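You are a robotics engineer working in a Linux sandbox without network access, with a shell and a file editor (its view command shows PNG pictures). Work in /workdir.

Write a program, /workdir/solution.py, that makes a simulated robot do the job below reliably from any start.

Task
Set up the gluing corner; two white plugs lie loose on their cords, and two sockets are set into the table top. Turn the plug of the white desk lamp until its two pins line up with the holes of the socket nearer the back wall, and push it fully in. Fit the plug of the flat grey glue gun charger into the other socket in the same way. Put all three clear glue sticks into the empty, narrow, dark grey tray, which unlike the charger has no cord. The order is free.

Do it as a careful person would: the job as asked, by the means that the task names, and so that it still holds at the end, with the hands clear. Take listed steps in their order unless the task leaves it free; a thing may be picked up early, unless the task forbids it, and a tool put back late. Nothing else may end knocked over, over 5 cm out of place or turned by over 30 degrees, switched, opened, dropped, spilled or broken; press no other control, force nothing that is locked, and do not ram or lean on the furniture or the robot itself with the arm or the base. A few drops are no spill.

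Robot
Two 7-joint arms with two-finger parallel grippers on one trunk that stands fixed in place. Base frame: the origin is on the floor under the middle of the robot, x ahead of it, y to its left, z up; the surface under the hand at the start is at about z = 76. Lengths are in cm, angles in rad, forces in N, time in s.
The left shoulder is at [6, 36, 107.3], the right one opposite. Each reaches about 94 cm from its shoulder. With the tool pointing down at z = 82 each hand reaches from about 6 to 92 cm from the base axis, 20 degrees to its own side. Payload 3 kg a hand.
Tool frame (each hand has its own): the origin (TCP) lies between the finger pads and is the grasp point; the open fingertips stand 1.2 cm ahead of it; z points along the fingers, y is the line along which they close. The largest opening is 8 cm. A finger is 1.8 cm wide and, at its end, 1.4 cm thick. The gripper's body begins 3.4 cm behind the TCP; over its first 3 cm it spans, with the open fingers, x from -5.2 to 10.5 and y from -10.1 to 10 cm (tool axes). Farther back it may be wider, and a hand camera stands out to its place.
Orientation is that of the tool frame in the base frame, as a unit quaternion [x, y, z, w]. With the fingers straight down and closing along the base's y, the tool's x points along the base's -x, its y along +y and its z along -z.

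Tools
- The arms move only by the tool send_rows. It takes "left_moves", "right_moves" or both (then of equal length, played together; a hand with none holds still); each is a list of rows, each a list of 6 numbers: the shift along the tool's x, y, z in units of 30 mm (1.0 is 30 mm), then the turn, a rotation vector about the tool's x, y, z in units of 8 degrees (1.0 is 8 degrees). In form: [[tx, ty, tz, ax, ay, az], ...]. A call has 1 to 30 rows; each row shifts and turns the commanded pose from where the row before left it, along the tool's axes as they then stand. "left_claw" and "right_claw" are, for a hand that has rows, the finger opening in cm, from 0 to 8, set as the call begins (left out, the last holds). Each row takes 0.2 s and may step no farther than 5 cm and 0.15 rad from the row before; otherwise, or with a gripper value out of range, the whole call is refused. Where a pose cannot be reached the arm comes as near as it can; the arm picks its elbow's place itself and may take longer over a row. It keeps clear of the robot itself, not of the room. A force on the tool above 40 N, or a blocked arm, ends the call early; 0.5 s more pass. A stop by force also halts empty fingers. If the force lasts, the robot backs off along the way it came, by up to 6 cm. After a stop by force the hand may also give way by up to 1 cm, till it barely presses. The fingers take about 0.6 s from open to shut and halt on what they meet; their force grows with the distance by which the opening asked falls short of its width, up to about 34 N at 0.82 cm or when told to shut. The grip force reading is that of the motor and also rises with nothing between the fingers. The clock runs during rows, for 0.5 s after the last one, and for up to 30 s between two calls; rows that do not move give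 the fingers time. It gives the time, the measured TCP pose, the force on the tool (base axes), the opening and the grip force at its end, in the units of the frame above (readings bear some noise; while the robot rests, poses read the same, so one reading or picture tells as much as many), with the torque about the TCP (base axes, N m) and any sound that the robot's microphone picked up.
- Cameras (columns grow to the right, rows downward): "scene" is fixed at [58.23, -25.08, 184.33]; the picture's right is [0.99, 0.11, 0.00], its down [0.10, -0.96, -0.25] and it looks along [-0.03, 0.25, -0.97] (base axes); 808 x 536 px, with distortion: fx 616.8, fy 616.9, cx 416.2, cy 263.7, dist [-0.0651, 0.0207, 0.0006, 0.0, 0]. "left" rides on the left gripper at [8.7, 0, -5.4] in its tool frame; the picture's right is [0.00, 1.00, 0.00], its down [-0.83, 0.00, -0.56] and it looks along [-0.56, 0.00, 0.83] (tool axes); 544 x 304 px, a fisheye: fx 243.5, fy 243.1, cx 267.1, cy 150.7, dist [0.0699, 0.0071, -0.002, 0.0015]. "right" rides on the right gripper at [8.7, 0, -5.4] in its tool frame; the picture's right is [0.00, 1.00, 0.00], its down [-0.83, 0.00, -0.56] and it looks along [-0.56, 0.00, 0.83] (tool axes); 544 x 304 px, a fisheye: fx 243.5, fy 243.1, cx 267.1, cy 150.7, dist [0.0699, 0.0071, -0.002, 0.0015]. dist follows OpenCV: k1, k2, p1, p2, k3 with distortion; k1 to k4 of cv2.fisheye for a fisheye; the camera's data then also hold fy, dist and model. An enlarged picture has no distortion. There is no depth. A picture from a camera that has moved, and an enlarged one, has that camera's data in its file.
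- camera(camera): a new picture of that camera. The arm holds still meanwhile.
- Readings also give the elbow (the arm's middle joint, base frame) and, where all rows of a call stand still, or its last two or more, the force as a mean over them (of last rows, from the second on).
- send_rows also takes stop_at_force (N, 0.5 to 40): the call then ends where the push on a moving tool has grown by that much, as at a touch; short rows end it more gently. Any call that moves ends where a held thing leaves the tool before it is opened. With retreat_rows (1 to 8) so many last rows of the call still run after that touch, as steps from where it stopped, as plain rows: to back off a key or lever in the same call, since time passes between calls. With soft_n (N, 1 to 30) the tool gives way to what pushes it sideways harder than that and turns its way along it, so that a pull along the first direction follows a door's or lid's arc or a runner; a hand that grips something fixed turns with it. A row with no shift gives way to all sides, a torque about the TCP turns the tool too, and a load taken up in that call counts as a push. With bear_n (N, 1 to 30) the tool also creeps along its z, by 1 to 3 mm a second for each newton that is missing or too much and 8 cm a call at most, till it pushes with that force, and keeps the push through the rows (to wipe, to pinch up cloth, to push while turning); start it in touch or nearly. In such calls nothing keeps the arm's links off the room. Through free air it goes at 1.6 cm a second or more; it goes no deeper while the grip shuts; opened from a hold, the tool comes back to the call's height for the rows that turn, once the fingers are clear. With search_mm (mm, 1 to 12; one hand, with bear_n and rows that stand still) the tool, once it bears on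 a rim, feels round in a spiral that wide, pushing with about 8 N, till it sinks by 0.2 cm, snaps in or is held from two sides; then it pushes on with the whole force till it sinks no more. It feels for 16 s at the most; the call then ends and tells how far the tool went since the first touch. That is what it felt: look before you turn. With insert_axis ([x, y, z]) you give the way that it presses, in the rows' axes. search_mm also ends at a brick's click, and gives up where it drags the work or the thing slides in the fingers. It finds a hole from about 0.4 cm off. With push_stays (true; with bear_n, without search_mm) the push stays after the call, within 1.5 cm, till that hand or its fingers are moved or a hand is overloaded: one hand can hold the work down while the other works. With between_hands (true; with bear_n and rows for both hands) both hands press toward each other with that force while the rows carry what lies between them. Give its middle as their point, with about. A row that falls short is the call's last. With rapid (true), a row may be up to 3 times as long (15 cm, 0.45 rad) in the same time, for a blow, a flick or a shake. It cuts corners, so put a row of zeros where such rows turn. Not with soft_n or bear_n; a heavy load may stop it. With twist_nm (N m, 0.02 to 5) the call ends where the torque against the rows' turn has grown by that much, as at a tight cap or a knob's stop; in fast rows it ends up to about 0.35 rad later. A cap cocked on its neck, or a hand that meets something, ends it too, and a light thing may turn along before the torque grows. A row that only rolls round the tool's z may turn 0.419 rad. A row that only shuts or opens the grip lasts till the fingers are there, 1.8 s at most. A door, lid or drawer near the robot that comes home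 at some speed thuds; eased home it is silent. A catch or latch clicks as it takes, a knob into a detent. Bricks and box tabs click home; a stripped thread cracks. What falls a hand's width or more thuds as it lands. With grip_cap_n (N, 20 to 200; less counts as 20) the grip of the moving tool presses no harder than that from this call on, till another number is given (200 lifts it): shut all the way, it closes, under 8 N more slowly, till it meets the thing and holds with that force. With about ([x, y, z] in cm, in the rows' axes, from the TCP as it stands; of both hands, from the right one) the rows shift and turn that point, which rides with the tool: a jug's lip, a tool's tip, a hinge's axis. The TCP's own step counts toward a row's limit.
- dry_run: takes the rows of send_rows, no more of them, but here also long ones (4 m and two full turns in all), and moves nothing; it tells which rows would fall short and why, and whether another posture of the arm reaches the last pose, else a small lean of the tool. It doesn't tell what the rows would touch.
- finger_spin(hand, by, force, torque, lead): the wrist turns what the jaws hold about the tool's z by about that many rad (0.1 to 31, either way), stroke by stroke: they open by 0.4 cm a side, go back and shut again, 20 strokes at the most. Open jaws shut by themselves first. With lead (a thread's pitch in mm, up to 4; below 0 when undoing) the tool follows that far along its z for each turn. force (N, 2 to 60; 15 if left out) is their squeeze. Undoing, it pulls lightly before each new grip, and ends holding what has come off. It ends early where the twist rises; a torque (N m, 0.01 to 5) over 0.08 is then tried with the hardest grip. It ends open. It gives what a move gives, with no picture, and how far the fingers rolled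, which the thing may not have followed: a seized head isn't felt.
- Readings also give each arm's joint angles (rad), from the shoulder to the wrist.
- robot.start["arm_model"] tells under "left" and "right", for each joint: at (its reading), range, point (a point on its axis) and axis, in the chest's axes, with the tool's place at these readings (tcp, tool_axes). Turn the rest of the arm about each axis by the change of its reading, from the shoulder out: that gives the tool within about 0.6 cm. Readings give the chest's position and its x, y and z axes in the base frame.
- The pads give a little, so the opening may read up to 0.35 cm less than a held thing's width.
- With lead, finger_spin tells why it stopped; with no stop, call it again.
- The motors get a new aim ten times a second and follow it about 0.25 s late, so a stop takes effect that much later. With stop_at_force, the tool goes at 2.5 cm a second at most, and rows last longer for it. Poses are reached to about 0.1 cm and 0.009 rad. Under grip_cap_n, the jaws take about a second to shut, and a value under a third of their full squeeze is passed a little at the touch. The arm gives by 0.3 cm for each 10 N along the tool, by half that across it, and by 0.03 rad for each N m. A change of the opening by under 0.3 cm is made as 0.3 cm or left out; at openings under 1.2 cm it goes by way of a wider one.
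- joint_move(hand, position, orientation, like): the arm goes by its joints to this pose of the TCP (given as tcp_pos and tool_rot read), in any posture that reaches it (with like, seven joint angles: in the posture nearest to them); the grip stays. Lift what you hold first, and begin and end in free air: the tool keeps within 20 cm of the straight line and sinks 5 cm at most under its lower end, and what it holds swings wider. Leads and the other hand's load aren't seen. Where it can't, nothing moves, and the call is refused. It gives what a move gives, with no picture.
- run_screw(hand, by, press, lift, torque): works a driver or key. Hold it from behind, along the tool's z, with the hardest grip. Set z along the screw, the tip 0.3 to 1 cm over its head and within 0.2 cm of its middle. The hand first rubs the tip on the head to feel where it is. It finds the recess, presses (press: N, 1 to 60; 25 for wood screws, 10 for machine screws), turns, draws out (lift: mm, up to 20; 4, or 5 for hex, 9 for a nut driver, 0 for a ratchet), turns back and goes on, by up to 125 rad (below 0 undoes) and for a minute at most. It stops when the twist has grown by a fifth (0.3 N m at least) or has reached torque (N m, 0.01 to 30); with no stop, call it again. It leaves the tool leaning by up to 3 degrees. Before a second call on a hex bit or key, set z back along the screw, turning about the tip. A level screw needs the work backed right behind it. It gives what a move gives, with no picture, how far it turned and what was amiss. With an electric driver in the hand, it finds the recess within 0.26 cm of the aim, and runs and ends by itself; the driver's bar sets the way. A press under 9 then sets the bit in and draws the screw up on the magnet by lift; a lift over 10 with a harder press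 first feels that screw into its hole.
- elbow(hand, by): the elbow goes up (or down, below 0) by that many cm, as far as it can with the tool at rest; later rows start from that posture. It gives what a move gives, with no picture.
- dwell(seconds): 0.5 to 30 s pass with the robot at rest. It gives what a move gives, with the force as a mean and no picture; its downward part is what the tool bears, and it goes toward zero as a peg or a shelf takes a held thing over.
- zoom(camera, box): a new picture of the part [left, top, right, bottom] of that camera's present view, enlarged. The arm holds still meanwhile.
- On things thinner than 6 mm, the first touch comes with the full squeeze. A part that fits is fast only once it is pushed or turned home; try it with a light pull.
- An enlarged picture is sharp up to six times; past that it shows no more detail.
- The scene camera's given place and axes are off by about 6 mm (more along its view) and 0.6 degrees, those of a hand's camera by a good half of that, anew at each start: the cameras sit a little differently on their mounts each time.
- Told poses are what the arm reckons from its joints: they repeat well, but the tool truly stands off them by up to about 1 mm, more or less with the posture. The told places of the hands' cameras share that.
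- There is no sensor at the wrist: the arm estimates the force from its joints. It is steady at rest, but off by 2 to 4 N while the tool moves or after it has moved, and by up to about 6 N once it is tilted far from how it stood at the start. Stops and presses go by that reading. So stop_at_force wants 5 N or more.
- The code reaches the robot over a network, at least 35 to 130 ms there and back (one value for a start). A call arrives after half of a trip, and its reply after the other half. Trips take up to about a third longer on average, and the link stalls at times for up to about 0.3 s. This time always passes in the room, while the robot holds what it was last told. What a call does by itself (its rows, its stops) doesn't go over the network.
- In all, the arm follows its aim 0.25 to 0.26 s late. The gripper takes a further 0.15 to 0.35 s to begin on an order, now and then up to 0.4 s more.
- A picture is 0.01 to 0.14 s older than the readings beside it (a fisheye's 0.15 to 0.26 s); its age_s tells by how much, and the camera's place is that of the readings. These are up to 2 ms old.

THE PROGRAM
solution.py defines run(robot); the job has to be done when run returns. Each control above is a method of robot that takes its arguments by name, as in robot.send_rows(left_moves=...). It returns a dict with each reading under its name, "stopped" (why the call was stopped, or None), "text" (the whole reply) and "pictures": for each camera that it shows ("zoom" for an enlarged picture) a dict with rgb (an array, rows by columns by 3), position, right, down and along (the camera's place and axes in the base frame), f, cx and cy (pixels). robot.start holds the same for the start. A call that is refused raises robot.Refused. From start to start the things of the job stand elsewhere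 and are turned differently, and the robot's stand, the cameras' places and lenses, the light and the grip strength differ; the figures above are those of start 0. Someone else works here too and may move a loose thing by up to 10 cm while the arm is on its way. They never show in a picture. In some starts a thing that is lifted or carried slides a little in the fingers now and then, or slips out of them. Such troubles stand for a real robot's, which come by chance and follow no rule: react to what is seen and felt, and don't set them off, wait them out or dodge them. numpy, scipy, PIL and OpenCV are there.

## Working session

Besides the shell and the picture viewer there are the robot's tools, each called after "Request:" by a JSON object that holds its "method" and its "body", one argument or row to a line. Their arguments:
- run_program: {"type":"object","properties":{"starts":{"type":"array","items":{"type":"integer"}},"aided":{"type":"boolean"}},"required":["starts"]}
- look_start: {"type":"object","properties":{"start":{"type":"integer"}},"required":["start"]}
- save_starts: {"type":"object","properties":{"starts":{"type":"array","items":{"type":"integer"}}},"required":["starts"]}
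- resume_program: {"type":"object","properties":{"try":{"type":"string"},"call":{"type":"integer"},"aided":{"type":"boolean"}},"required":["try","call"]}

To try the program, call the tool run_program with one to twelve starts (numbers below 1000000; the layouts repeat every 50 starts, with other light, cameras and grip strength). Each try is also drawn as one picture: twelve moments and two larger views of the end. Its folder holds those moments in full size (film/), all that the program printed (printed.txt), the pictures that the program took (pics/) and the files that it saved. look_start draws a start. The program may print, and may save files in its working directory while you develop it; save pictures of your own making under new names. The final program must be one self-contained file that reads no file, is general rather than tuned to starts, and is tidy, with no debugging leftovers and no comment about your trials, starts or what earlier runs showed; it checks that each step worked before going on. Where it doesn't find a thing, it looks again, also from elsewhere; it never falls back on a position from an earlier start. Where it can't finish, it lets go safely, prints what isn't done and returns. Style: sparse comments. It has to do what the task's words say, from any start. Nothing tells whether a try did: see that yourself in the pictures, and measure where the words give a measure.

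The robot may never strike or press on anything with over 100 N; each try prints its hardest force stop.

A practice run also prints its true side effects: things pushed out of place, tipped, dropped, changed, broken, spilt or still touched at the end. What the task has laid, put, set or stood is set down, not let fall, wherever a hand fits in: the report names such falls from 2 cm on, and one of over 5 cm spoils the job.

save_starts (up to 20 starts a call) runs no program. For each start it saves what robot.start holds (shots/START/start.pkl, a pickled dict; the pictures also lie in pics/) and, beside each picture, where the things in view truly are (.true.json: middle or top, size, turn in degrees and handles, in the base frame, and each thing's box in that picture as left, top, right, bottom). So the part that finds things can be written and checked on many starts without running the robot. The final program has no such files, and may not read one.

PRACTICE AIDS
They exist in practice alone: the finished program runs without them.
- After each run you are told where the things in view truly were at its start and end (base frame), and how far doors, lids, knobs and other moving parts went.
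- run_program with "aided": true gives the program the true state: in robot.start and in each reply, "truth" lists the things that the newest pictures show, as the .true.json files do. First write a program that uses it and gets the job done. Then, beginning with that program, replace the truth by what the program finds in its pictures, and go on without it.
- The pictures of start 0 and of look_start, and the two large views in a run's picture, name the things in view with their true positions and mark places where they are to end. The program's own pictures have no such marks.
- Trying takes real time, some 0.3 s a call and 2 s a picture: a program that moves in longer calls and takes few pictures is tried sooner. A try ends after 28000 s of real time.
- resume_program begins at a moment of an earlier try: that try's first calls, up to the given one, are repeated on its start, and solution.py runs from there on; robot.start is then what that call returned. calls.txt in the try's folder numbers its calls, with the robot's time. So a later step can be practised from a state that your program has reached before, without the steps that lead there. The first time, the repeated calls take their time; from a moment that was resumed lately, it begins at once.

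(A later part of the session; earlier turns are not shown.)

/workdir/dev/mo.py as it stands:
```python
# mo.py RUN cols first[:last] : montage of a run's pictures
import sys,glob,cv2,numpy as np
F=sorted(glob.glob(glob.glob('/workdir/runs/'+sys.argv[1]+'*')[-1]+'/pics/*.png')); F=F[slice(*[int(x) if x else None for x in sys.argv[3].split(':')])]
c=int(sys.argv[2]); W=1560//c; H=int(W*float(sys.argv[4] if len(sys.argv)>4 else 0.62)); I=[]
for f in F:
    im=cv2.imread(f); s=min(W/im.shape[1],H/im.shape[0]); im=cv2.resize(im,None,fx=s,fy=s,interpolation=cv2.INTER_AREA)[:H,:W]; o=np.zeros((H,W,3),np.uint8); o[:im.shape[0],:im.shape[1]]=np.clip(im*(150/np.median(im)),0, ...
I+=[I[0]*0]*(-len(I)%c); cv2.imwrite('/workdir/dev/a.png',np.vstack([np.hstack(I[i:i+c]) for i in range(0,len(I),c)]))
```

Request:
{"method": "resume_program", "body": {
  "try": "031_start309",
  "call": 103,
  "aided": true
}}

```text
start 309: the program crashed; ended at 179 s after 13 calls; force stops 1, the hardest at 40 N; side effects: none; picture: runs/035_start309/film.png
truly, at the start (base frame, cm): glue gun charger plug middle [50.3, -7.0, 78.1], turned -146.0 degrees; socket middle [73.8, -31.9, 75.8], turned -129.0 degrees; craft lamp plug middle [96.1, -38.9, 78.1], turned 124.0 degrees; socket middle [88.9, -44.1, 75.8], turned -129.0 degrees; hot glue stick middle [69.6, 40.6, 76.3], turned -97.0 degrees; glue stick tray top [65.6, 5.6, 76.2], turned -51.0 degrees; hot glue stick middle [41.8, 6.8, 76.3], turned -132.0 degrees; hot glue stick middle [62.0, 23.2, 76.3], turned -5.0 degrees; glue gun charger middle [54.0, -21.0, 77.0], turned 107.0 degrees; glue gun charger cord middle [48.9, -7.4, 76.9]; glue stick tray middle [65.6, 5.6, 76.9], turned -51.0 degrees; silicone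 glue mat middle [87.8, 11.5, 76.1], turned -127.0 degrees; glue gun switch middle [87.4, 43.9, 89.1], slid to 0.0 (shut 0.0, open 0.7); glue gun trigger middle [86.2, 42.4, 83.6], slid to -0.0 (shut 0.0, open 0.8); polishing cloth middle [49.2, -58.6, 88.3], its own corners [[47.5, -40.3, 88.3], [31.5, -59.5, 88.3], [50.7, -75.9, 88.3], [66.7, -56.7, 88.4]], 100% lying open; cordless glue gun middle [85.0, 41.0, 82.4], turned -129.0 degrees
truly, at the end (base frame, cm): glue gun charger plug middle [73.7, -31.9, 77.7], turned 51.0 degrees; socket middle [73.8, -31.9, 75.8], turned -129.0 degrees; craft lamp plug middle [88.9, -44.1, 77.2], turned 51.0 degrees; socket middle [88.9, -44.1, 75.8], turned -129.0 degrees; hot glue stick middle [69.6, 40.6, 76.3], turned -97.0 degrees; glue stick tray top [65.6, 5.6, 76.2], turned -51.0 degrees; hot glue stick middle [41.8, 6.8, 76.3], turned -132.0 degrees; hot glue stick middle [62.0, 23.2, 76.3], turned -5.0 degrees; polishing cloth middle [49.2, -58.6, 88.3], its own corners [[47.5, -40.3, 88.3], [31.5, -59.5, 88.3], [50.7, -75.9, 88.3], [66.7, -56.7, 88.4]], 100% lying open; spray bottle trigger middle [66.0, -68.5, 110.5], turned to -0.0 degrees (shut 0.0, open 20.0); spray bottle middle [63.7, -71.4, 101.5], turned -129.0 degrees; spray paint button middle [73.3, -61.1, 104.4], slid to -0.0 (shut 0.0, open 0.2); silver spray paint middle [73.3, -61.1, 95.8], turned -129.0 degrees; acrylic ice crystal middle [52.2, -85.9, 104.5], turned -165.0 degrees; thread spool middle [52.3, -85.9, 98.6], turned 31.0 degrees; top craft chest drawer middle [38.9, -74.5, 74.9], slid to 0.0 (shut 0.0, open 34.3)
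truly, parts that move: glue gun switch slides from 0 (shut) to 7 (open) mm: 0 at the start, 0 to 0 on the way, 0 at the end; glue gun trigger slides from 0 (shut) to 8 (open) mm: -0 at the start, -0 to -0 on the way, -0 at the end; spray paint button slides from 0 (shut) to 2 (open) mm: -0 at the start, -0 to -0 on the way, -0 at the end; spray bottle trigger turns from 0 (shut) to 20 (open) degrees: -0 at the start, -0 to -0 on the way, -0 at the end; top craft chest drawer slides from 0 (shut) to 343 (open) mm: 0 at the start, 0 to 0 on the way, 0 at the end; lamp key slides from 0 (shut) to 2 (open) mm: -0 at the start, -0 to -0 on the way, -0 at the end; third left findings cabinet drawer slides from 0 (shut) to 125 (open) mm: 0 at the start, 0 to 0 on the way, 0 at the end
Traceback (most recent call last):
  File "solution.py", line 2617, in run
    J.free_cord("charger", seat)
    ~~~~~~~~~~~^^^^^^^^^^^^^^^^^
  File "solution.py", line 2214, in free_cord
    path = self.scene.caught_strand(name, seat, self.survey())[:12]
           ~~~~~~~~~~~~~~~~~~~~~~~~^^^^^^^^^^^^^^^^^^^^^^^^^^^
  File "solution.py", line 1693, in caught_strand
    steps = self.tracer(views, [plug])(plug.world(rim[front]), ways[front] @ plug.frame.T, 15)
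            ~~~~~~~~~~~^^^^^^^^^^^^^^^
  File "solution.py", line 1680, in tracer
    top = table_view(views, self.table, CORD_Z, 0.08, (-66, 9), (-14, 40))
  File "solution.py", line 591, in table_view
    return TopView(views, [*table.centre[:2], z], bearing(table.frame[:, 0]), along, across, step)
  File "solution.py", line 255, in __init__
    self.eye = views[0].position
               ~~~~~^^^
TypeError: 'NoneType' object is not subscriptable
```

```bash
cd /workdir; cut -c1-170 runs/035*/log.txt | grep -v "lamps\|boxes\|plugs"; python3 dev/mo.py 035 3 -6: 0.6
```

```text
[1 0s] before gap 5.82 F [0.23 0.10 0.32] tcp [73.88 -31.73 88.00] yaw 135 ((73.70 -31.90 77.70) 51.00 2 67.82)
[9 178s]       TRUTH craft lamp plug err [-0.07 0.08 -0.05] z 77.20 yaw err 0.41 tilt 0.00 true 0
[9 178s]       TRUTH glue gun charger plug err [-0.59 0.48 1.29] z 77.70 yaw err 0.18 tilt 10.68 true 2
```

View /workdir/dev/a.png

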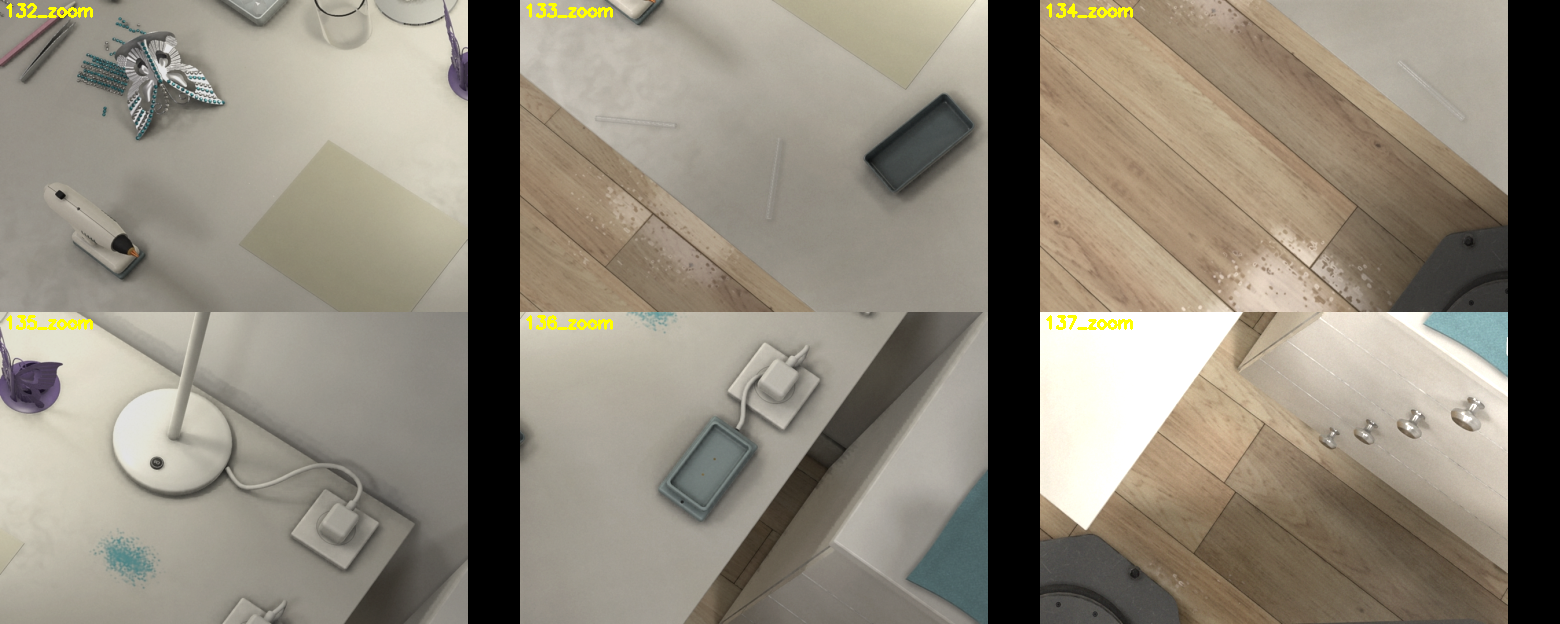

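```bash
cd /workdir && wc -l src/*.py && cat src/j_job.py
```

```text
    89 src/a_geom.py
    89 src/b_kin.py
   118 src/c_cam.py
   165 src/d_fit.py
   404 src/e_find.py
   126 src/f_cord.py
   211 src/g_robot.py
   301 src/h_plan.py
   305 src/i_scene.py
   717 src/j_job.py
  2525 total
# ---------------------------------------------------------------- the job

AT_EDGE = np.array([-5.0, 0, -0.55])
LOOKOUTS = [(-62, 8), (-62, 40), (-38, 40), (-38, 8), (-14, 10)]
STICK_COUNT = 3
EASY_REACH = 79.0


def difference(a, b):
    return norm(a.centre - b.centre), norm(rotvec(a.frame.T @ b.frame))


def roll_of(plug):
    """How far a plug is rolled about its cord."""
    return np.arctan2(-plug.frame[2, 0], plug.frame[2, 2])


def righted(plug, most=None):
    """The plug rolled back toward upright, by default only if its roll is too small to be measured."""
    roll = roll_of(plug)
    most = max(0.3 - abs(roll), 0) if most is None else most
    return Pose(plug.centre, plug.frame @ rot([0, -np.clip(roll, -most, most), 0]), plug.score)


class Load:
    """A thing in a hand: its pose in the tool frame, and where it was picked up."""

    def __init__(self, plan, held, blocks):
        self.arm, self.handling, self.held, self.blocks = plan.arm, plan.handling, held, blocks
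        self.origin, self.left_at, self.wrist = self.pose, None, self.arm.joints[6]

    @property
    def pose(self):
        return self.arm.pose.carrying(self.held)

    def tool_at(self, pose):
        return pose.carrying(self.held.inverse())

    def route(self, goals):
        goal, path = plan_carry(self.arm, self.blocks, self.handling, self.held.inverse(), goals)
        if not goal:
            raise Setback("the thing cannot be carried there in this grasp")
        return goal, path

    def carry(self, path, height, shift=(0, 0, 0)):
        """Follows a planned path, but ends above its goal, and shifted if there is room for that."""
        arm, paths = self.arm, np.array([path, path])
        paths[:, -1, :3] += height * UP + np.outer([1, 0], shift)
        paths[:, -2, :2], paths[:, -2, 2] = paths[:, -1, :2], paths[:, -2:, 2].max(1)
        (cost,), _ = play(arm.chain, arm.joints[None], paths[:1], self.blocks, arm.gap)
        if not arm.follow(paths[int(cost >= BLOCKED)], pace=0.6):
            raise Setback("the thing slipped or was held back")


class Job:
    def __init__(self, robot):
        self.rig = Rig(robot)
        self.scene = self.load = None
        self.stowed, self.failures, self.fetches = 0, collections.Counter(), collections.Counter()
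        self.handlings = {name: copy.deepcopy(PLUG) for name in PLUGS}
        self.jams = []

    # -- getting about

    def travel(self, arm, target, claw=None, without=()):
        gap = arm.gap if claw is None else claw
        costs, _, paths = plan_travel(arm, self.scene.blocks(*without), waypoint(target.centre, target.frame)[None], gap)
        note("travel", arm.name, target.centre, costs[0])  # dbg
        if costs[0] >= BLOCKED:
            raise Setback("there is no clear way for the arm")
        if not arm.follow(paths[0], claw):
            raise Setback("the arm met something on its way")

    def park(self, arm, again=True):
        """Takes an arm to a place where it hides little from the overhead camera."""
        spots = [(40, 48, 106), (30, 56, 106), (42, 34, 108), (24, 62, 104), (48, 58, 108), (32, 40, 108)]
        targets = np.array([(x, arm.side * y, z, 0, 0, np.pi + arm.side * 0.26) for x, y, z in spots])
        costs, joints, paths = plan_travel(arm, self.scene.blocks(), targets, arm.gap)
        centres, radii = arm.chain.links(joints)
        centres = np.concatenate([centres, targets[:, None, :3] + 6 * UP], 1)
        eye = self.rig.overhead.wide.position
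        rays = unit(self.scene.area() - eye)
        offside = norm(np.cross((centres - eye)[:, :, None], rays))
        hidden = (offside < np.r_[radii + 1, 11][:, None]).any(1).mean(1)
        best = (costs + 60 * hidden + 0.1 * np.arange(len(spots))).argmin()
        if costs[best] > 5 or hidden[best] > 0.02: note("park", arm.name, best, costs, hidden)  # dbg
        if norm(targets[best, :3] - arm.pose.centre) > 1.5 and (costs[best] >= BLOCKED or not arm.follow(paths[best])):
            if again:
                arm.unwind()
                self.park(arm, False)

    def settle(self, arm, target):
        for _ in range(2):
            if norm(arm.pose.centre - target.centre) > 0.08 or difference(arm.pose, target)[1] > 0.015:
                arm.go(target.centre, target.frame, pace=0.5)

    # -- looking

    def find_table(self):
        camera = self.rig.overhead
        for attempt in range(3):
            for guess in table_candidates([camera.picture()])[:1 + attempt]:
                view = camera.zoom(guess.world([-SOCKET_SPACING / 2, 0, 0]), 17)
                far, near = (fit_socket(view, socket, 1.2) for socket in Scene(guess).sockets.values())
                note("table", guess.score, far.score, near.score)  # dbg
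                if min(far.score, near.score) > 0.25 and far.score + near.score > 0.85:
                    self.scene = Scene(Pose(far.centre, yawed(bearing(far.centre - near.centre))))
                    return
            for arm in self.rig.arms:
                arm.go([38 - 4 * attempt, arm.side * (46 + 8 * attempt), 108])
        raise Setback("the sockets cannot be seen")

    def measure_sockets(self):
        """Places the sockets by the hand camera, and corrects the overhead camera by them."""
        arm, scene = self.rig.arms[0], self.scene
        middle = scene.table.world([-SOCKET_SPACING / 2, 0, 0])
        out = bearing(middle - arm.chain.shoulder)
        self.travel(arm, Pose(middle - 9 * heading(out) + 18 * UP, tool_frame(out + np.pi, -0.35)), 6.0)
        arm.camera.calibrate()
        found = [fit_socket(arm.camera.zoom(socket.centre, 8), socket, 3.0) for socket in scene.sockets.values()]
        note("sockets", [s.score for s in found])  # dbg
        check("socket", found[0].centre), check("socket", found[1].centre)  # dbg
        if min(socket.score for socket in found) < 0.3:
            return
        camera = self.rig.overhead
        seen = camera.present().project([socket.centre for socket in scene.sockets.values()])
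        foot = np.r_[arm.camera.present().position[:2], PLATE_Z]
        real = np.array([socket.centre - foot for socket in found])
        real = foot + real * SOCKET_SPACING / norm(real[0] - real[1])
        check("socket", real[0]), check("socket", real[1])  # dbg
        scale = np.array([0.6, 0.6, 1.0, 0.01, 0.01, 0.01])

        def misfit(x):
            view = camera.wide.corrected(*np.split(x * scale, 2))
            return np.r_[(view.project(real) - seen).ravel() * view.pixel(middle) / 0.1, x]

        camera.shift, camera.turn = np.split(optimize.least_squares(misfit, np.zeros(6)).x * scale, 2)
        frame = yawed(bearing(real[0] - real[1]))
        scene.place(Pose(real.mean(0) + frame[:, 0] * SOCKET_SPACING / 2, frame))
        scene.read_lamp([arm.camera.picture()])

    def survey(self):
        for arm in self.rig.arms:
            self.park(arm)
        camera = self.rig.overhead
        views = Survey(camera, camera.tiles(self.scene.area(), 0.08))
        self.scene.read_lamp(views)
        self.scene.read_light(views[0])
        self.scene.read_boxes(views)
        self.scene.read_plugs(views)
        for name, plug in self.scene.plugs.items(): check(name + " plug", plug.world([0, 0, -0.95]), plug.frame)  # dbg
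        self.scene.read_sticks(views, 0.8 * (self.stowed >= STICK_COUNT))
        dump("survey", views=list(views), scene=self.scene)  # dbg

    def missing(self):
        """The readers for what is still needed but has not been seen."""
        scene = self.scene
        if len(scene.plugs) < len(PLUGS):
            yield scene.read_plugs
        if self.stowed < STICK_COUNT and not scene.tray:
            yield scene.read_boxes
        if self.stowed < STICK_COUNT and not scene.sticks:
            yield functools.partial(scene.read_sticks, least=0)

    def search(self, lookout):
        """Looks for what is missing with the nearer hand's camera, above the fingers in its picture."""
        spot, area = self.scene.table.world([*lookout, 0]), self.scene.area()
        arm, other = sorted(self.rig.arms, key=lambda arm: norm(spot - arm.chain.shoulder))
        out = bearing(spot - arm.chain.shoulder)
        self.park(other)
        self.travel(arm, Pose(spot - 6 * heading(out) + 26 * UP, tool_frame(out + np.pi)), 6.0)
        arm.camera.calibrate()
        views = Survey(arm.camera, arm.camera.tiles(area[norm(area - spot) < 18], 0.08))
        views[0].size = views[0].size * [1, 0.7]
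        for read in self.missing():
            read(views)
        note("searched", lookout, list(self.missing()) == [])  # dbg
        dump("search", views=list(views), scene=self.scene)  # dbg

    def look_at_plug(self, arm, plug):
        arm.camera.calibrate()
        view = arm.camera.zoom(plug.centre, 6)
        dump("plug", view=view, plug=plug, scene=self.scene)  # dbg
        found = fit_plug(view, plug.centre, 1.6, self.scene, bearing(plug.frame[:, 0]))
        for socket in self.scene.sockets.values():
            if norm((socket.centre - plug.centre)[:2]) < 2:
                plugged = fit_plugged(view, socket)
                found = plugged if plugged.score > found.score - 0.05 else found
        note("plug seen", found.centre - plug.centre, found.score, np.degrees(found.tilt))  # dbg
        check("plug", found.world([0, 0, -0.95]), found.frame)  # dbg
        if found.score < 0.3:
            self.scene.mirages.append(plug.centre)
            raise Setback("the plug is not where it was")
        return righted(found)

    def inspect(self, plug):
        """Looks at a plug from the side."""
        arm = self.rig.arms[0]
        out = (plug.centre - arm.chain.shoulder) * [1, 1, 0]
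        back = unit(out) * max(norm(out) - EASY_REACH + 6, 6)
        self.travel(arm, Pose(plug.centre - back + 12 * UP, tool_frame(bearing(-out), -0.2)), 6.0)
        return self.look_at_plug(arm, plug)

    def look_at_held_plug(self, felt=None):
        arm, held = self.load.arm, self.load.held
        if not -0.5 < arm.gap - 2 * PLUG_HALF[np.abs(held.frame[1]).argmax()] < 0.3:
            raise Setback("the plug is not squarely in the fingers")
        view = arm.camera.zoom(self.load.pose.centre, 3.8)
        floor = float(self.scene.floor(self.load.pose.centre)) + 0.1
        dump("held", view=view, tool=arm.pose, held=held, floor=floor, gap=arm.gap, felt=felt)  # dbg
        self.load.held = fit_held_plug(view, arm.pose, held, floor, felt)
        note("held", self.load.held.centre, "was", held.centre, np.degrees(rotvec(self.load.held.frame @ held.frame.T)), self.load.held.score)  # dbg
        check("plug", self.load.pose.world([0, 0, -0.95]), self.load.pose.frame)  # dbg

    def look_at_stick(self, arm, stick):
        arm.camera.calibrate()
        views = Survey(None, [arm.camera.zoom(stick.centre, 10)])
        dump("stick", view=views[0], stick=stick, scene=self.scene)  # dbg
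        top = TopView(views, stick.centre, 0.0, (-11, 11), (-11, 11), 0.1)
        found = [other for other in self.scene.sticks_in(top, views, 3, [stick]) if segment_gap(other, stick) < 2]
        if not found:
            self.scene.mirages.append(stick.centre)
            raise Setback("the glue stick is not where it was")
        along = found[0].local(stick.centre)[0]
        if 0.7 < abs(along) < 2:
            found[0].centre = found[0].world([along / 2, 0, 0])
        check("stick", found[0].centre, found[0].frame)  # dbg
        return found[0]

    # -- handling

    def take(self, thing, choose, look, without=()):
        """Goes over a thing, looks at it again and grasps it; returns the plan, if there is one."""
        for looks in range(3):
            plan = choose(thing)
            if plan is None:
                return None
            arm, tool = plan.arm, thing.carrying(plan.grasp)
            tool.frame = yawed(plan.skew) @ tool.frame
            note("plan", arm.name, plan.cost, "grasp", plan.grasp.centre, np.degrees(np.arcsin(plan.grasp.frame[2, 0])), "skew", np.degrees(plan.skew), "goal", self.scene.table.local(plan.goal.centre), "turn", np.degrees(plan.goal.turn))  # dbg
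            shift, turn = difference(arm.pose, tool.raised(HOVER))
            if looks and shift < 3 and turn < 0.5:
                break
            for other in self.rig.arms:
                if other is not arm and other.pose.centre[2] < TABLE_Z + 27:
                    self.park(other)
            self.travel(arm, tool.raised(HOVER), max(plan.handling.opening, 5.8), without)
            if looks < 2:
                thing = look(arm, thing)
        arm.go(tool.centre + 3 * UP, tool.frame, plan.handling.opening, pace=0.5)
        reached = arm.go(tool.centre, tool.frame, pace=0.4, stop_at_force=12)
        if not reached and arm.pose.centre[2] > tool.centre[2] + 0.5:
            raise Setback("the fingers came down on something")
        arm.grip(0)
        self.load = Load(plan, arm.pose.inverse().carrying(tool.carrying(plan.grasp.inverse())),
                         self.scene.blocks(*without))
        return plan

    def let_go(self):
        load, self.load = self.load, None
        load.left_at = load.pose
        load.arm.grip(load.handling.release)
        load.arm.go(load.arm.pose.centre + HOVER * UP, pace=0.5)

    def set_down(self, goals):
        """Leaves the thing in hand on the table, at the best of some places."""
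        _, path = self.load.route(goals)
        self.load.carry(path, 2.5)
        self.load.arm.go(path[-1, :3], pace=0.3, stop_at_force=10)
        self.let_go()

    def put_back(self, goals=()):
        """Sets down what the hand holds, where it was picked up or at one of these places near there."""
        load, arm = self.load, self.load.arm
        arm.grip(0)
        if arm.gap < 0.25:
            return
        home = min(goals_at(load.pose, load.origin), key=lambda goal: abs(arm.joints[6] - load.wrist - goal.turn))
        least = min((goal.cost for goal in goals), default=0)
        goals = [Goal(goal, goal.cost - least, goal.turn + home.turn) for goal in goals]
        if goals or norm(load.pose.centre - home.centre) > 0.5:
            try:
                return self.set_down([*goals, Goal(home, 20, home.turn)])
            except Setback:
                arm.go(arm.pose.centre + (home.centre - load.pose.centre)[2] * UP, pace=0.3, stop_at_force=10)
        self.let_go()

    def recover(self):
        """Puts back what a hand still holds, and lifts the hands off the table."""
        if self.load:
            self.put_back()
        self.load = None
        for arm in self.rig.arms:
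            if arm.pose.centre[2] < TABLE_Z + 8:
                arm.go(arm.pose.centre + HOVER * UP, pace=0.5)

    # -- plugs

    def plug_goals(self, endings, plug):
< truncated lines 312-444 >
...nearer(name, blocks)
        try:
            if plan.goal.ending:
                plan.grasp.score += 2
                self.plug_in(name, endings)
            else:
                self.set_down([plan.goal])
        except Setback:
            if self.load and norm((load.origin.centre - load.arm.chain.shoulder)[:2]) > EASY_REACH + 5:
                self.put_back(self.handier_goals(load.arm, blocks, name, endings, load.origin))
            raise
        finally:
            scene.moved(name, load.pose if self.load else load.left_at)

    def plug_in(self, name, endings):
        arm, load, socket = self.load.arm, self.load, self.scene.sockets[name]
        self.look_at_held_plug()
        if norm(load.held.centre) > 2.2:
            raise Setback("the fingers hold the plug too near its edge")
        arm.go(arm.pose.centre + 2.5 * UP, pace=0.5)
        self.look_at_held_plug()
        for _ in range(6):
            goal, path = load.route(self.plug_goals(endings, load.pose))
            seat = goal.ending.seat
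            endings = [Ending(seat, 0.0, seat, 0.0, NOWHERE)]
            note("pivot" if goal.facing.any() else "seat", "tilt", np.degrees(goal.tilt), "via", self.scene.table.local(goal.via))  # dbg
            if goal.facing.any():
                self.pivot(socket, goal, path)
            elif self.align(socket, goal, path) and self.insert(name, seat):
                return
            else:
                arm.go(arm.pose.centre + 3 * UP, pace=0.3)
                self.look_at_held_plug()
        raise Setback("the pins do not find the holes")

    def pivot(self, socket, goal, path):
        """Turns the plug in the fingers: the plate's edge holds its pins back while the hand moves over them."""
        load, arm = self.load, self.load.arm
        load.carry(path, 2)
        self.look_at_held_plug()
        grasp, seat = load.held.inverse(), goal.ending.seat
        frames, costs = lean_costs(arm, load.blocks, seat.world([grasp.centre]), goal.facing)
        beyond = rot(0.25 * socket.frame[:, 1])
        shares = np.r_[0, np.linspace(0, 1, 7)][:, None]
        tools, plugs = (rot(shares * rotvec(beyond @ end @ start.T)) @ start
                        for start, end in ((arm.pose.frame, frames[costs.argmin()]), (load.pose.frame, seat.frame)))
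        pins = socket.world(AT_EDGE + np.outer([0, 0.7, 0.85, 0.95, 0.95, 0.95, 0.95, 0.95], [1, 0, 0]))
        path = np.concatenate([[arm.point], waypoint(pins + plugs @ (grasp.centre - PIN_ENDS), tools)])
        path[:, 5] = np.unwrap(path[:, 5])
        arm.follow(path, pace=0.3)
        arm.nudge(np.zeros(3)); note("pivoted", arm.force, arm.pose.centre - path[-1, :3], "lean", np.degrees(np.arcsin(tools[[0, -1], 2, 0])), "rel", np.degrees(rotvec(tools[-1].T @ plugs[-1] @ load.held.frame.T)))  # dbg
        likely = tools[-1].T @ plugs[-1]
        load.held = Pose(-likely @ grasp.centre, likely)
        arm.go(arm.pose.centre - 1.0 * socket.frame[:, 0], pace=0.3)
        arm.go(arm.pose.centre + 3 * UP, pace=0.3)
        self.look_at_held_plug(Pose(socket.world(AT_EDGE - [0.1, 0, 0]), socket.frame))

    def align(self, socket, goal, path):
        """Brings the pins just over the holes, as the hand camera sees both; False if the plug slipped too far."""
        load, arm = self.load, self.load.arm
        planned = load.tool_at(goal)
        lens = planned.world(arm.camera.place) - goal.centre
        ahead, lift = unit(planned.frame[:, 0] * [1, 1, 0]), 5.0
        shadow = max(dot(lens, ahead) + (2 - dot(lens, ahead)) * (lens[2] + lift + 1.2) / (lens[2] + z) for z in (-1.2, 1.2))
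        load.carry(path, lift, -ahead * np.clip(shadow + 2.7, 0, 5))
        if planned.frame[2, 2] > -0.85:
            self.rig.call("elbow", hand=arm.name, by=20)
        view = arm.camera.zoom(socket.centre, 5.5)
        dump("socket", view=view, socket=socket)  # dbg
        found = fit_socket(view, socket, 0.8)
        note("socket seen", found.centre - socket.centre, np.degrees(rotvec(found.frame @ socket.frame.T))[2], found.score)  # dbg
        check("socket", found.centre)  # dbg
        shift = (found.centre - socket.centre) * (found.score > 0.3)
        goal.ending.seat.centre += shift
        for height in (1.5, 0.5):
            self.look_at_held_plug()
            target = load.tool_at(goal)
            if norm(rotvec(target.frame.T @ planned.frame)) > 0.14:
                return False
            target.frame = rot(rotvec(target.frame @ planned.frame.T) * [0.5, 0.5, 1]) @ planned.frame
            pins = goal.world(PIN_ENDS) + shift + (PIN_LENGTH + height) * UP
            target.centre = pins - target.frame @ load.held.world(PIN_ENDS)
            arm.go(target.centre, target.frame, pace=0.4)
        self.settle(arm, target)
        return True

    def push(self, arm, rest, limit, line=UP):
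        """Pushes down a line up to a force, giving way across it, and eases off again; True if something snapped in."""
        aim, give, side, snapped = arm.pose.centre[2], 1 / 60, np.zeros(3), False
        for _ in range(14):
            push = arm.force - rest
            if push[2] > (22 if snapped else limit):
                break
            before, side = side, push - line * push[2] / line[2]
            give *= 0.4 if dot(side, before) < -16 else 1
            step = np.clip((36 - push[2]) / 30, 0.1, 0.4)
            reply = arm.nudge(np.clip(give * side, -0.2, 0.2) - step * UP)
            aim, snapped = aim - step, snapped or "snap" in reply["text"]
            note("push", arm.pose.centre[2], arm.force - rest, snapped)  # dbg
            if reply["stopped"]:
                return snapped
        arm.nudge((arm.pose.centre[2] - aim) * UP)
        note("eased", arm.pose.centre[2], arm.force - rest)  # dbg
        return snapped

    def insert(self, name, seat):
        """Feels the pins into the holes and pushes the plug home; False if the holes were missed."""
        scene, load, arm = self.scene, self.load, self.load.arm
        depth = lambda: seat.centre[2] + PIN_LENGTH - load.pose.centre[2]
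        arm.nudge(np.zeros(3))
        rest = arm.force
        heard = arm.nudge(-1.6 * UP, stop_at_force=10)["text"]
        note("touch", depth(), arm.force - rest)  # dbg
        if depth() < -0.6:
            raise Setback("something lies on the socket")
        if depth() < 0.45:
            heard += arm.send(np.zeros((2, 6)), bear_n=12, search_mm=5, insert_axis=(-UP @ arm.pose.frame).tolist())["text"]
            note("search", depth(), arm.force - rest)  # dbg
        straight = abs(load.held.inverse().centre[1]) < 0.9
        snapped = self.push(arm, rest, 0 if depth() < 0.35 else 33 if straight else 14) or "snap" in heard
        self.look_at_held_plug()
        reached = depth()
        note("end", reached, arm.force - rest, snapped)  # dbg
        if not snapped and reached < 0.5:
            return False
        self.let_go()
        if (not snapped or reached < PIN_LENGTH - 0.22) and not self.press(arm, name, seat, snapped):
            self.jams.append(seat)
            scene.moved(name, seat)
            self.free_cord(name, seat)
            if not self.press(arm, name, seat, snapped):
                raise Setback("the plug does not go fully in")
        scene.homes[name] = seat
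        return True

    def press(self, arm, name, seat, snapped):
        """Pushes a plug that stands in its holes home with the shut fingertips; True if it got there."""
        top = seat.world(SEATED)
        tool, tip = plan_press(arm, self.scene.blocks(name + " plug"), top)
        if not tool:
            raise Setback("the top of the plug is out of reach")
        note("press lean", np.degrees(tool.tilt) - 180)  # dbg
        self.travel(arm, tool.raised(4), 0.0)
        self.settle(arm, tool.raised(PIN_LENGTH + 0.3))
        arm.nudge(np.zeros(3))
        rest = arm.force
        heard = arm.nudge(-(PIN_LENGTH + 0.3) * UP, stop_at_force=10)["text"]
        note("press touch", arm.pose.world(tip) - top, arm.force - rest)  # dbg
        snapped = self.push(arm, rest, 33, arm.pose.world(tip) - self.scene.sockets[name].centre + 0.5 * UP) or snapped or "snap" in heard
        felt = arm.pose.world(tip)[2] - top[2]
        note("pressed", arm.pose.world(tip) - top, snapped)  # dbg
        arm.go(arm.pose.centre + 2 * UP, pace=0.5)
        arm.go(arm.pose.centre + 5 * UP, claw=PLUG.opening, pace=0.5)
        seen = fit_plugged(arm.camera.zoom(top, 5), self.scene.sockets[name])
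        note("press seen", seen.centre - seat.centre, seen.score); check("plug", seen.world([0, 0, -0.95]), seen.frame)  # dbg
        return seen.score > 0.25 and min(felt, seen.centre[2] - seat.centre[2]) < (0.25 if snapped else 0.12)

    # -- glue sticks

    def tray_goals(self, stick):
        tray = self.scene.tray
        local = [0, (-0.7, 0.7, 0)[self.stowed % 3], -0.3 + 0.75 * (self.stowed > 0)]
        return [goal for turn in (0, np.pi) for goal in goals_at(stick, Pose(tray.world(local), tray.frame @ yawed(turn)))]

    def staging_goals(self, blocks, stick):
        """Bare places toward the tray, for a stick that cannot be brought into it in one grasp."""
        scene, goals = self.scene, []
        for far, way, turn in itertools.product((7, 13, 22), np.arange(8) * np.pi / 4, (-0.6, 0, 0.6)):
            pose = Pose(stick.centre + far * heading(way), yawed(turn) @ stick.frame)
            line = pose.world(np.outer([-5, 0, 5], [1, 0, 0]))
            if scene.bare(line).all() and all(scene.vacant(blocks, point, 5.0) for point in line):
                goals.append(Goal(pose, 0.3 * norm(pose.centre - scene.tray.centre), turn))
        return goals

    def plan_stick(self, stick):
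        scene, arms, goals = self.scene, self.rig.arms, self.tray_goals(stick)
        blocks, tray = scene.blocks("tray"), [Block(scene.tray, -TRAY_HALF, TRAY_HALF)]
        for staging in (False, True):
            goals = self.staging_goals(blocks + tray, stick) if staging else goals
            for handling, skews in ((STICK, [0]), (STICK_NARROW, [0]), (STICK_ASKEW, [-20, 20, -40, 40])):
                plan = goals and plan_move(arms, blocks, handling, stick, goals, np.radians(skews), container=tray)
                if plan:
                    return plan
        plan = plan_move(arms, blocks, STICK_NARROW, stick, self.tray_goals(stick))
        scene.mirages += [stick.centre] * (plan is None)
        return plan

    def stow(self, stick):
        scene = self.scene
        plan = self.take(stick, self.plan_stick, self.look_at_stick, ("tray",))
        if not plan:
            raise Setback("no grasp was found")
        arm, load = plan.arm, self.load
        if not 0.25 < arm.gap < 1.0:
            raise Setback("the glue stick is not in the fingers")
        if flat_gap(scene.tray, TRAY_HALF, plan.goal.centre) > 0:
            return self.set_down([plan.goal])
        load.held.centre[1] = 0
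        goal, path = load.route(self.tray_goals(load.pose))
        load.carry(path, 3.5)
        view = arm.camera.zoom(scene.tray.centre, 11)
        dump("tray", view=view, tray=scene.tray, tool=arm.pose, held=load.held, scene=scene)  # dbg
        tray = fit_tray(view, scene.tray, (4, 2))
        note("tray", tray.centre - scene.tray.centre, tray.score, arm.gap)  # dbg
        check("tray", tray.centre, tray.frame)  # dbg
        check("stick", load.pose.centre, load.pose.frame)  # dbg
        if tray.score < 0.5 or norm(tray.centre - scene.tray.centre) > 1.5:
            scene.tray = None
            raise Setback("the tray is not where it was")
        target = load.tool_at(tray.carrying(scene.tray.inverse().carrying(goal)))
        scene.tray = tray
        self.settle(arm, target.raised(2.5))
        arm.go(target.centre, target.frame, pace=0.3, stop_at_force=10)
        self.let_go()
        dump("stowed", view=arm.camera.zoom(scene.tray.centre, 9), tray=tray, tool=arm.pose)  # dbg
        self.stowed += 1

    def stow_sticks(self):
        for stick in self.scene.sticks[:max(STICK_COUNT - self.stowed, 1)]:
            self.stow(stick)
            self.failures["sticks"] = 0

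    # -- the whole job

    def hindrance(self, name):
        """How much the other plug, its cord and the charger are in this one's way."""
        scene, plug, socket = self.scene, self.scene.plugs[name], self.scene.sockets[name]
        points = [point for other in scene.plugs if other != name and not scene.seated(other)
                  for point in (scene.plugs[other].centre, *scene.cords[other])]
        if not points:
            return 0.0
        gaps = cKDTree(np.array(points)[:, :2]).query(np.array([socket.centre, plug.centre, *scene.cords[name]])[:, :2])[0]
        covered = name == "lamp" and scene.charger_gap(np.array([socket.centre, *scene.cords[name]])) < 1
        tangled = (gaps[1:].min() < 1) * norm(plug.centre - socket.centre)
        return 0.8 * (gaps[0] < 3.5) + 0.3 * (gaps[1] < 3.5) + covered + 0.04 * tangled

    def steps(self):
        """What can be done next, each with its rank and name."""
        scene, steps = self.scene, []
        if scene.sticks and scene.tray and self.stowed < STICK_COUNT + 2:
            steps.append((0.0, "sticks", self.stow_sticks))
        for k, name in enumerate(PLUGS):
            if name in scene.plugs and not scene.seated(name):
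                steps.append((0.1 + 0.1 * k + self.hindrance(name), name, functools.partial(self.connect, name)))
        return [(rank + 0.6 * self.failures[name], name, act) for rank, name, act in steps if self.failures[name] < 6]

    def next_step(self):
        self.survey()
        for lookout in LOOKOUTS:
            if not self.steps() and any(self.missing()):
                with contextlib.suppress(Setback):
                    self.search(lookout)
        return min(self.steps(), default=None)

    def undone(self):
        left = [f"the {name}'s plug is not in its socket" for name in PLUGS
                if not (self.scene and self.scene.seated(name))]
        return left + ["not all glue sticks are in the tray"] * (self.stowed < STICK_COUNT)

    def work(self):
        self.find_table()
        self.measure_sockets()
        for _, name, act in itertools.islice(iter(self.next_step, None), 24):
            note("STEP", name)  # dbg
            try:
                act()
            except Setback as setback:
                print(f"Setback ({name}): {setback}")
                note("SETBACK", setback)  # dbg
                self.failures[name] += 1
                self.recover()
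                if self.failures[name] == 3:
                    for arm in self.rig.arms:
                        arm.unwind()
        dump("final", view=self.rig.overhead.zoom(self.scene.table.world([-20, 10, 0]), 26))  # dbg


def run(robot):
    job = Job(robot)
    try:
        job.work()
    except Setback as setback:
        print("Giving up:", setback)
        job.recover()
    for line in job.undone():
        print("Not done:", line)
```

```bash
cd /workdir && sed -n 308,448p src/j_job.py
```

```text
            def pitched(pitch, pins):
                frame = rot(-across * pitch) @ seat.frame
                return Pose(pins - frame @ PIN_ENDS, frame)

            edge = seat.centre - SEATED + self.scene.table.frame @ AT_EDGE
            goals += [Goal(pitched(pitch, seat.world(PIN_ENDS)), cost + 20 * abs(pitch), turn, ending)
                      for pitch in (0, -0.09, 0.09)]
            goals += [Goal(pitched(pitch, edge), cost + 5, turn, ending, facing)
                      for facing in (outward, -outward) for pitch in (0, 0.25, 0.5)]
        return goals

    def handier_goals(self, arm, blocks, name, endings, plug):
        """Places near a plug where it can be grasped squarely even after its cord has sprung back, or else nearer ones."""
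        scene, cord, frame = self.scene, self.scene.cord(name), righted(plug, np.pi).frame
        shifts = [np.zeros(3)] + [far * heading(way) for far in (3, 6, 9, 12) for way in np.arange(8) * np.pi / 4]
        moves = np.array([shift + turn * UP for shift in shifts for turn in np.radians(np.arange(-90, 91, 30))
                          if scene.vacant(blocks, plug.centre + shift, 3.0)])
        if not len(moves):
            return []

        def standing(move, frame):
            return Pose(np.r_[plug.centre[:2] + move[:2], TABLE_Z + rest_height(frame)], yawed(move[2]) @ frame)

        def cost_from(move):
            pose = standing(move, frame)
            return pairings(arm, blocks, PLUG, pose, self.plug_goals(endings, pose))[2].min(initial=np.inf)

        trail = cord.carry(moves)
        lasting = cord.ends(cord.release(trail[-1]))[:, 0] - cord.ends(cord.rest)[:, 0]
        efforts = norm(moves * [0.3, 0.3, 1]) + scene.upset(name, cord, trail) + 8 + 3 * self.fetches[name]
        out = (plug.centre - arm.chain.shoulder)[:2]
        gains = norm(out) - np.maximum(norm(out + lasting[:, :2]), EASY_REACH)
        costs = {k: efforts[k] + 24 - 1.5 * gains[k] for k in np.argsort(efforts - 1.5 * gains)[:8] if gains[k] > 1.5}
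        handy = ((k, cost_from(lasting[k])) for k in np.argsort(efforts))
        for k, cost in itertools.islice(((k, cost) for k, cost in handy if cost < BLOCKED), 24):
            costs[k] = efforts[k] + (cost + min(cost_from(moves[k]), cost + 16)) / 2
        frames = [frame] + [righted(plug, most).frame for most in (0, 0.5, 0.8, 1.1) if most + 0.15 < abs(roll_of(plug))]
        return [Goal(standing(moves[k], frame), cost + 12 * abs(frame[2, 0]), moves[k, 2])
                for k, cost in costs.items() for frame in frames]

    def plan_plug(self, blocks, name, endings, plug):
        arms = self.rig.arms[:1]
        skews = np.radians([0, -11, 11, -22, 22])
        plan = plan_move(arms, blocks, self.handlings[name], plug, self.plug_goals(endings, plug), skews)
        if plan and plan.cost < 22:
            return plan
        goals = self.handier_goals(arms[0], blocks, name, endings, plug)
        handling = PLUG_FALLEN if abs(roll_of(plug)) > 0.45 else PLUG_CORNERS
        return goals and plan_move(arms, blocks, handling, plug, goals, limit=plan.cost if plan else BLOCKED) or plan

    def pull_cord(self, path, blocks, goals_for, heights):
        """Pinches a cord somewhere along a path, at the first of these heights where it runs, and pulls it to a goal."""
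        arm, best = self.rig.arms[0], None
        for k in range(1, len(path) - 1):
            bit = Pose(path[k] + 1.5 * UP, yawed(bearing(path[k + 1] - path[k - 1])))
            goals = goals_for(k * CORD_STEP, bit)
            plan = goals and plan_move([arm], blocks, CORD, bit, goals, limit=best.cost if best else BLOCKED)
            if plan:
                best, tool = plan, bit.carrying(plan.grasp)
        if not best:
            raise Setback("the cord cannot be reached")
        target = best.goal.carrying(best.grasp)
        note("tug", self.scene.table.local(tool.centre), self.scene.table.local(target.centre), best.cost, np.degrees(tool.tilt), np.degrees(best.goal.turn))  # dbg
        self.travel(arm, tool.raised(HOVER), CORD.opening)
        for height in heights:
            arm.grip(CORD.opening)
            arm.go(tool.centre + height * UP, pace=0.4, stop_at_force=10)
            arm.grip(0)
            arm.camera.picture(); note("pinch", height, arm.gap)  # dbg
            if arm.gap > 0.2:
                lift = max(height + 1, 0.5) * UP
                arm.go(tool.centre + lift, pace=0.4)
                arm.go(target.centre + lift, target.frame, pace=0.4, stop_at_force=12)
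                arm.go(arm.pose.centre - 1.6 * UP, pace=0.4, stop_at_force=10)
                arm.camera.picture(); note("tugged", arm.gap)  # dbg
                break
        arm.grip(CORD.release)
        arm.go(arm.pose.centre + HOVER * UP, pace=0.5)
        arm.camera.picture()  # dbg

    def draw_nearer(self, name, blocks):
        """Draws a plug that the fingers cannot take nearer by its cord."""
        scene = self.scene
        path, outlet = scene.cords[name], scene.outlet(name)
        out = (scene.plugs[name].centre - self.rig.arms[0].chain.shoulder) * [1, 1, 0]
        shifts = [far * heading(way) for far in (4, 7, 10) for way in np.arange(16) * np.pi / 8]

        def goals_for(along, bit):
            slack = len(path) * CORD_STEP - along - 1.5
            return [Goal(Pose(bit.centre + shift, bit.frame), 12 + 0.4 * along + norm(out + shift) - norm(out), 0.0)
                    for shift in shifts if norm(out + shift) < norm(out) - 2
                    and scene.vacant(blocks, bit.centre + shift, 1.5)
                    and (outlet is None or norm(bit.centre + shift - outlet) < slack)]

        self.pull_cord(path[:-11], blocks, goals_for, (2.5, 0.8, -0.8))

    def free_cord(self, name, seat):
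        """Draws a cord out from under its plug and lays it behind the plate, whose edge then holds it back."""
        path = self.scene.caught_strand(name, seat, self.survey())[:12]
        side = np.sign(seat.local(path[0])[0])
        note("strand", seat.local(path[::3])[:, :2])  # dbg

        def goals_for(along, bit):
            length = norm((bit.centre - seat.world([0, -5, 0]))[:2])
            way = seat.frame @ unit([side, -0.35, 0])
            place = np.r_[(seat.world([0, -5, 0]) + length * way)[:2], bit.centre[2]]
            turn = wrap(bearing(way) - bearing(bit.frame[:, 0]))
            return [Goal(Pose(place, yawed(share * turn) @ bit.frame), along + 2 - 2 * share, share * turn)
                    for share in (0, 0.5, 1)]

        self.pull_cord(path, self.scene.blocks("charger"), goals_for, (-0.2, -1.0))

    def connect(self, name):
        """Takes a plug to its socket and pushes it home, or else to a place from where that can be done."""
        scene, socket, own = self.scene, self.scene.sockets[name], [name + " plug"]
        if name == "charger" and scene.charger_gap(socket.centre) < 5:
            own.append("charger")
        blocks, endings = scene.blocks(*own), scene.endings(name, self.rig.arms[0].chain.shoulder)
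        take = functools.partial(self.take, choose=functools.partial(self.plan_plug, blocks, name, endings),
                                 look=self.look_at_plug, without=own)
        plan = take(righted(scene.plugs[name])) or take(self.inspect(scene.plugs[name]))
        load = self.load
        self.fetches[name] += not (plan and plan.goal.ending)
        if not plan:
            return self.draw_nearer(name, blocks)
        try:
            if plan.goal.ending:
                plan.grasp.score += 2
                self.plug_in(name, endings)
            else:
                self.set_down([plan.goal])
        except Setback:
            if self.load and norm((load.origin.centre - load.arm.chain.shoulder)[:2]) > EASY_REACH + 5:
                self.put_back(self.handier_goals(load.arm, blocks, name, endings, load.origin))
            raise
        finally:
            scene.moved(name, load.pose if self.load else load.left_at)

    def plug_in(self, name, endings):
        arm, load, socket = self.load.arm, self.load, self.scene.sockets[name]
        self.look_at_held_plug()
```

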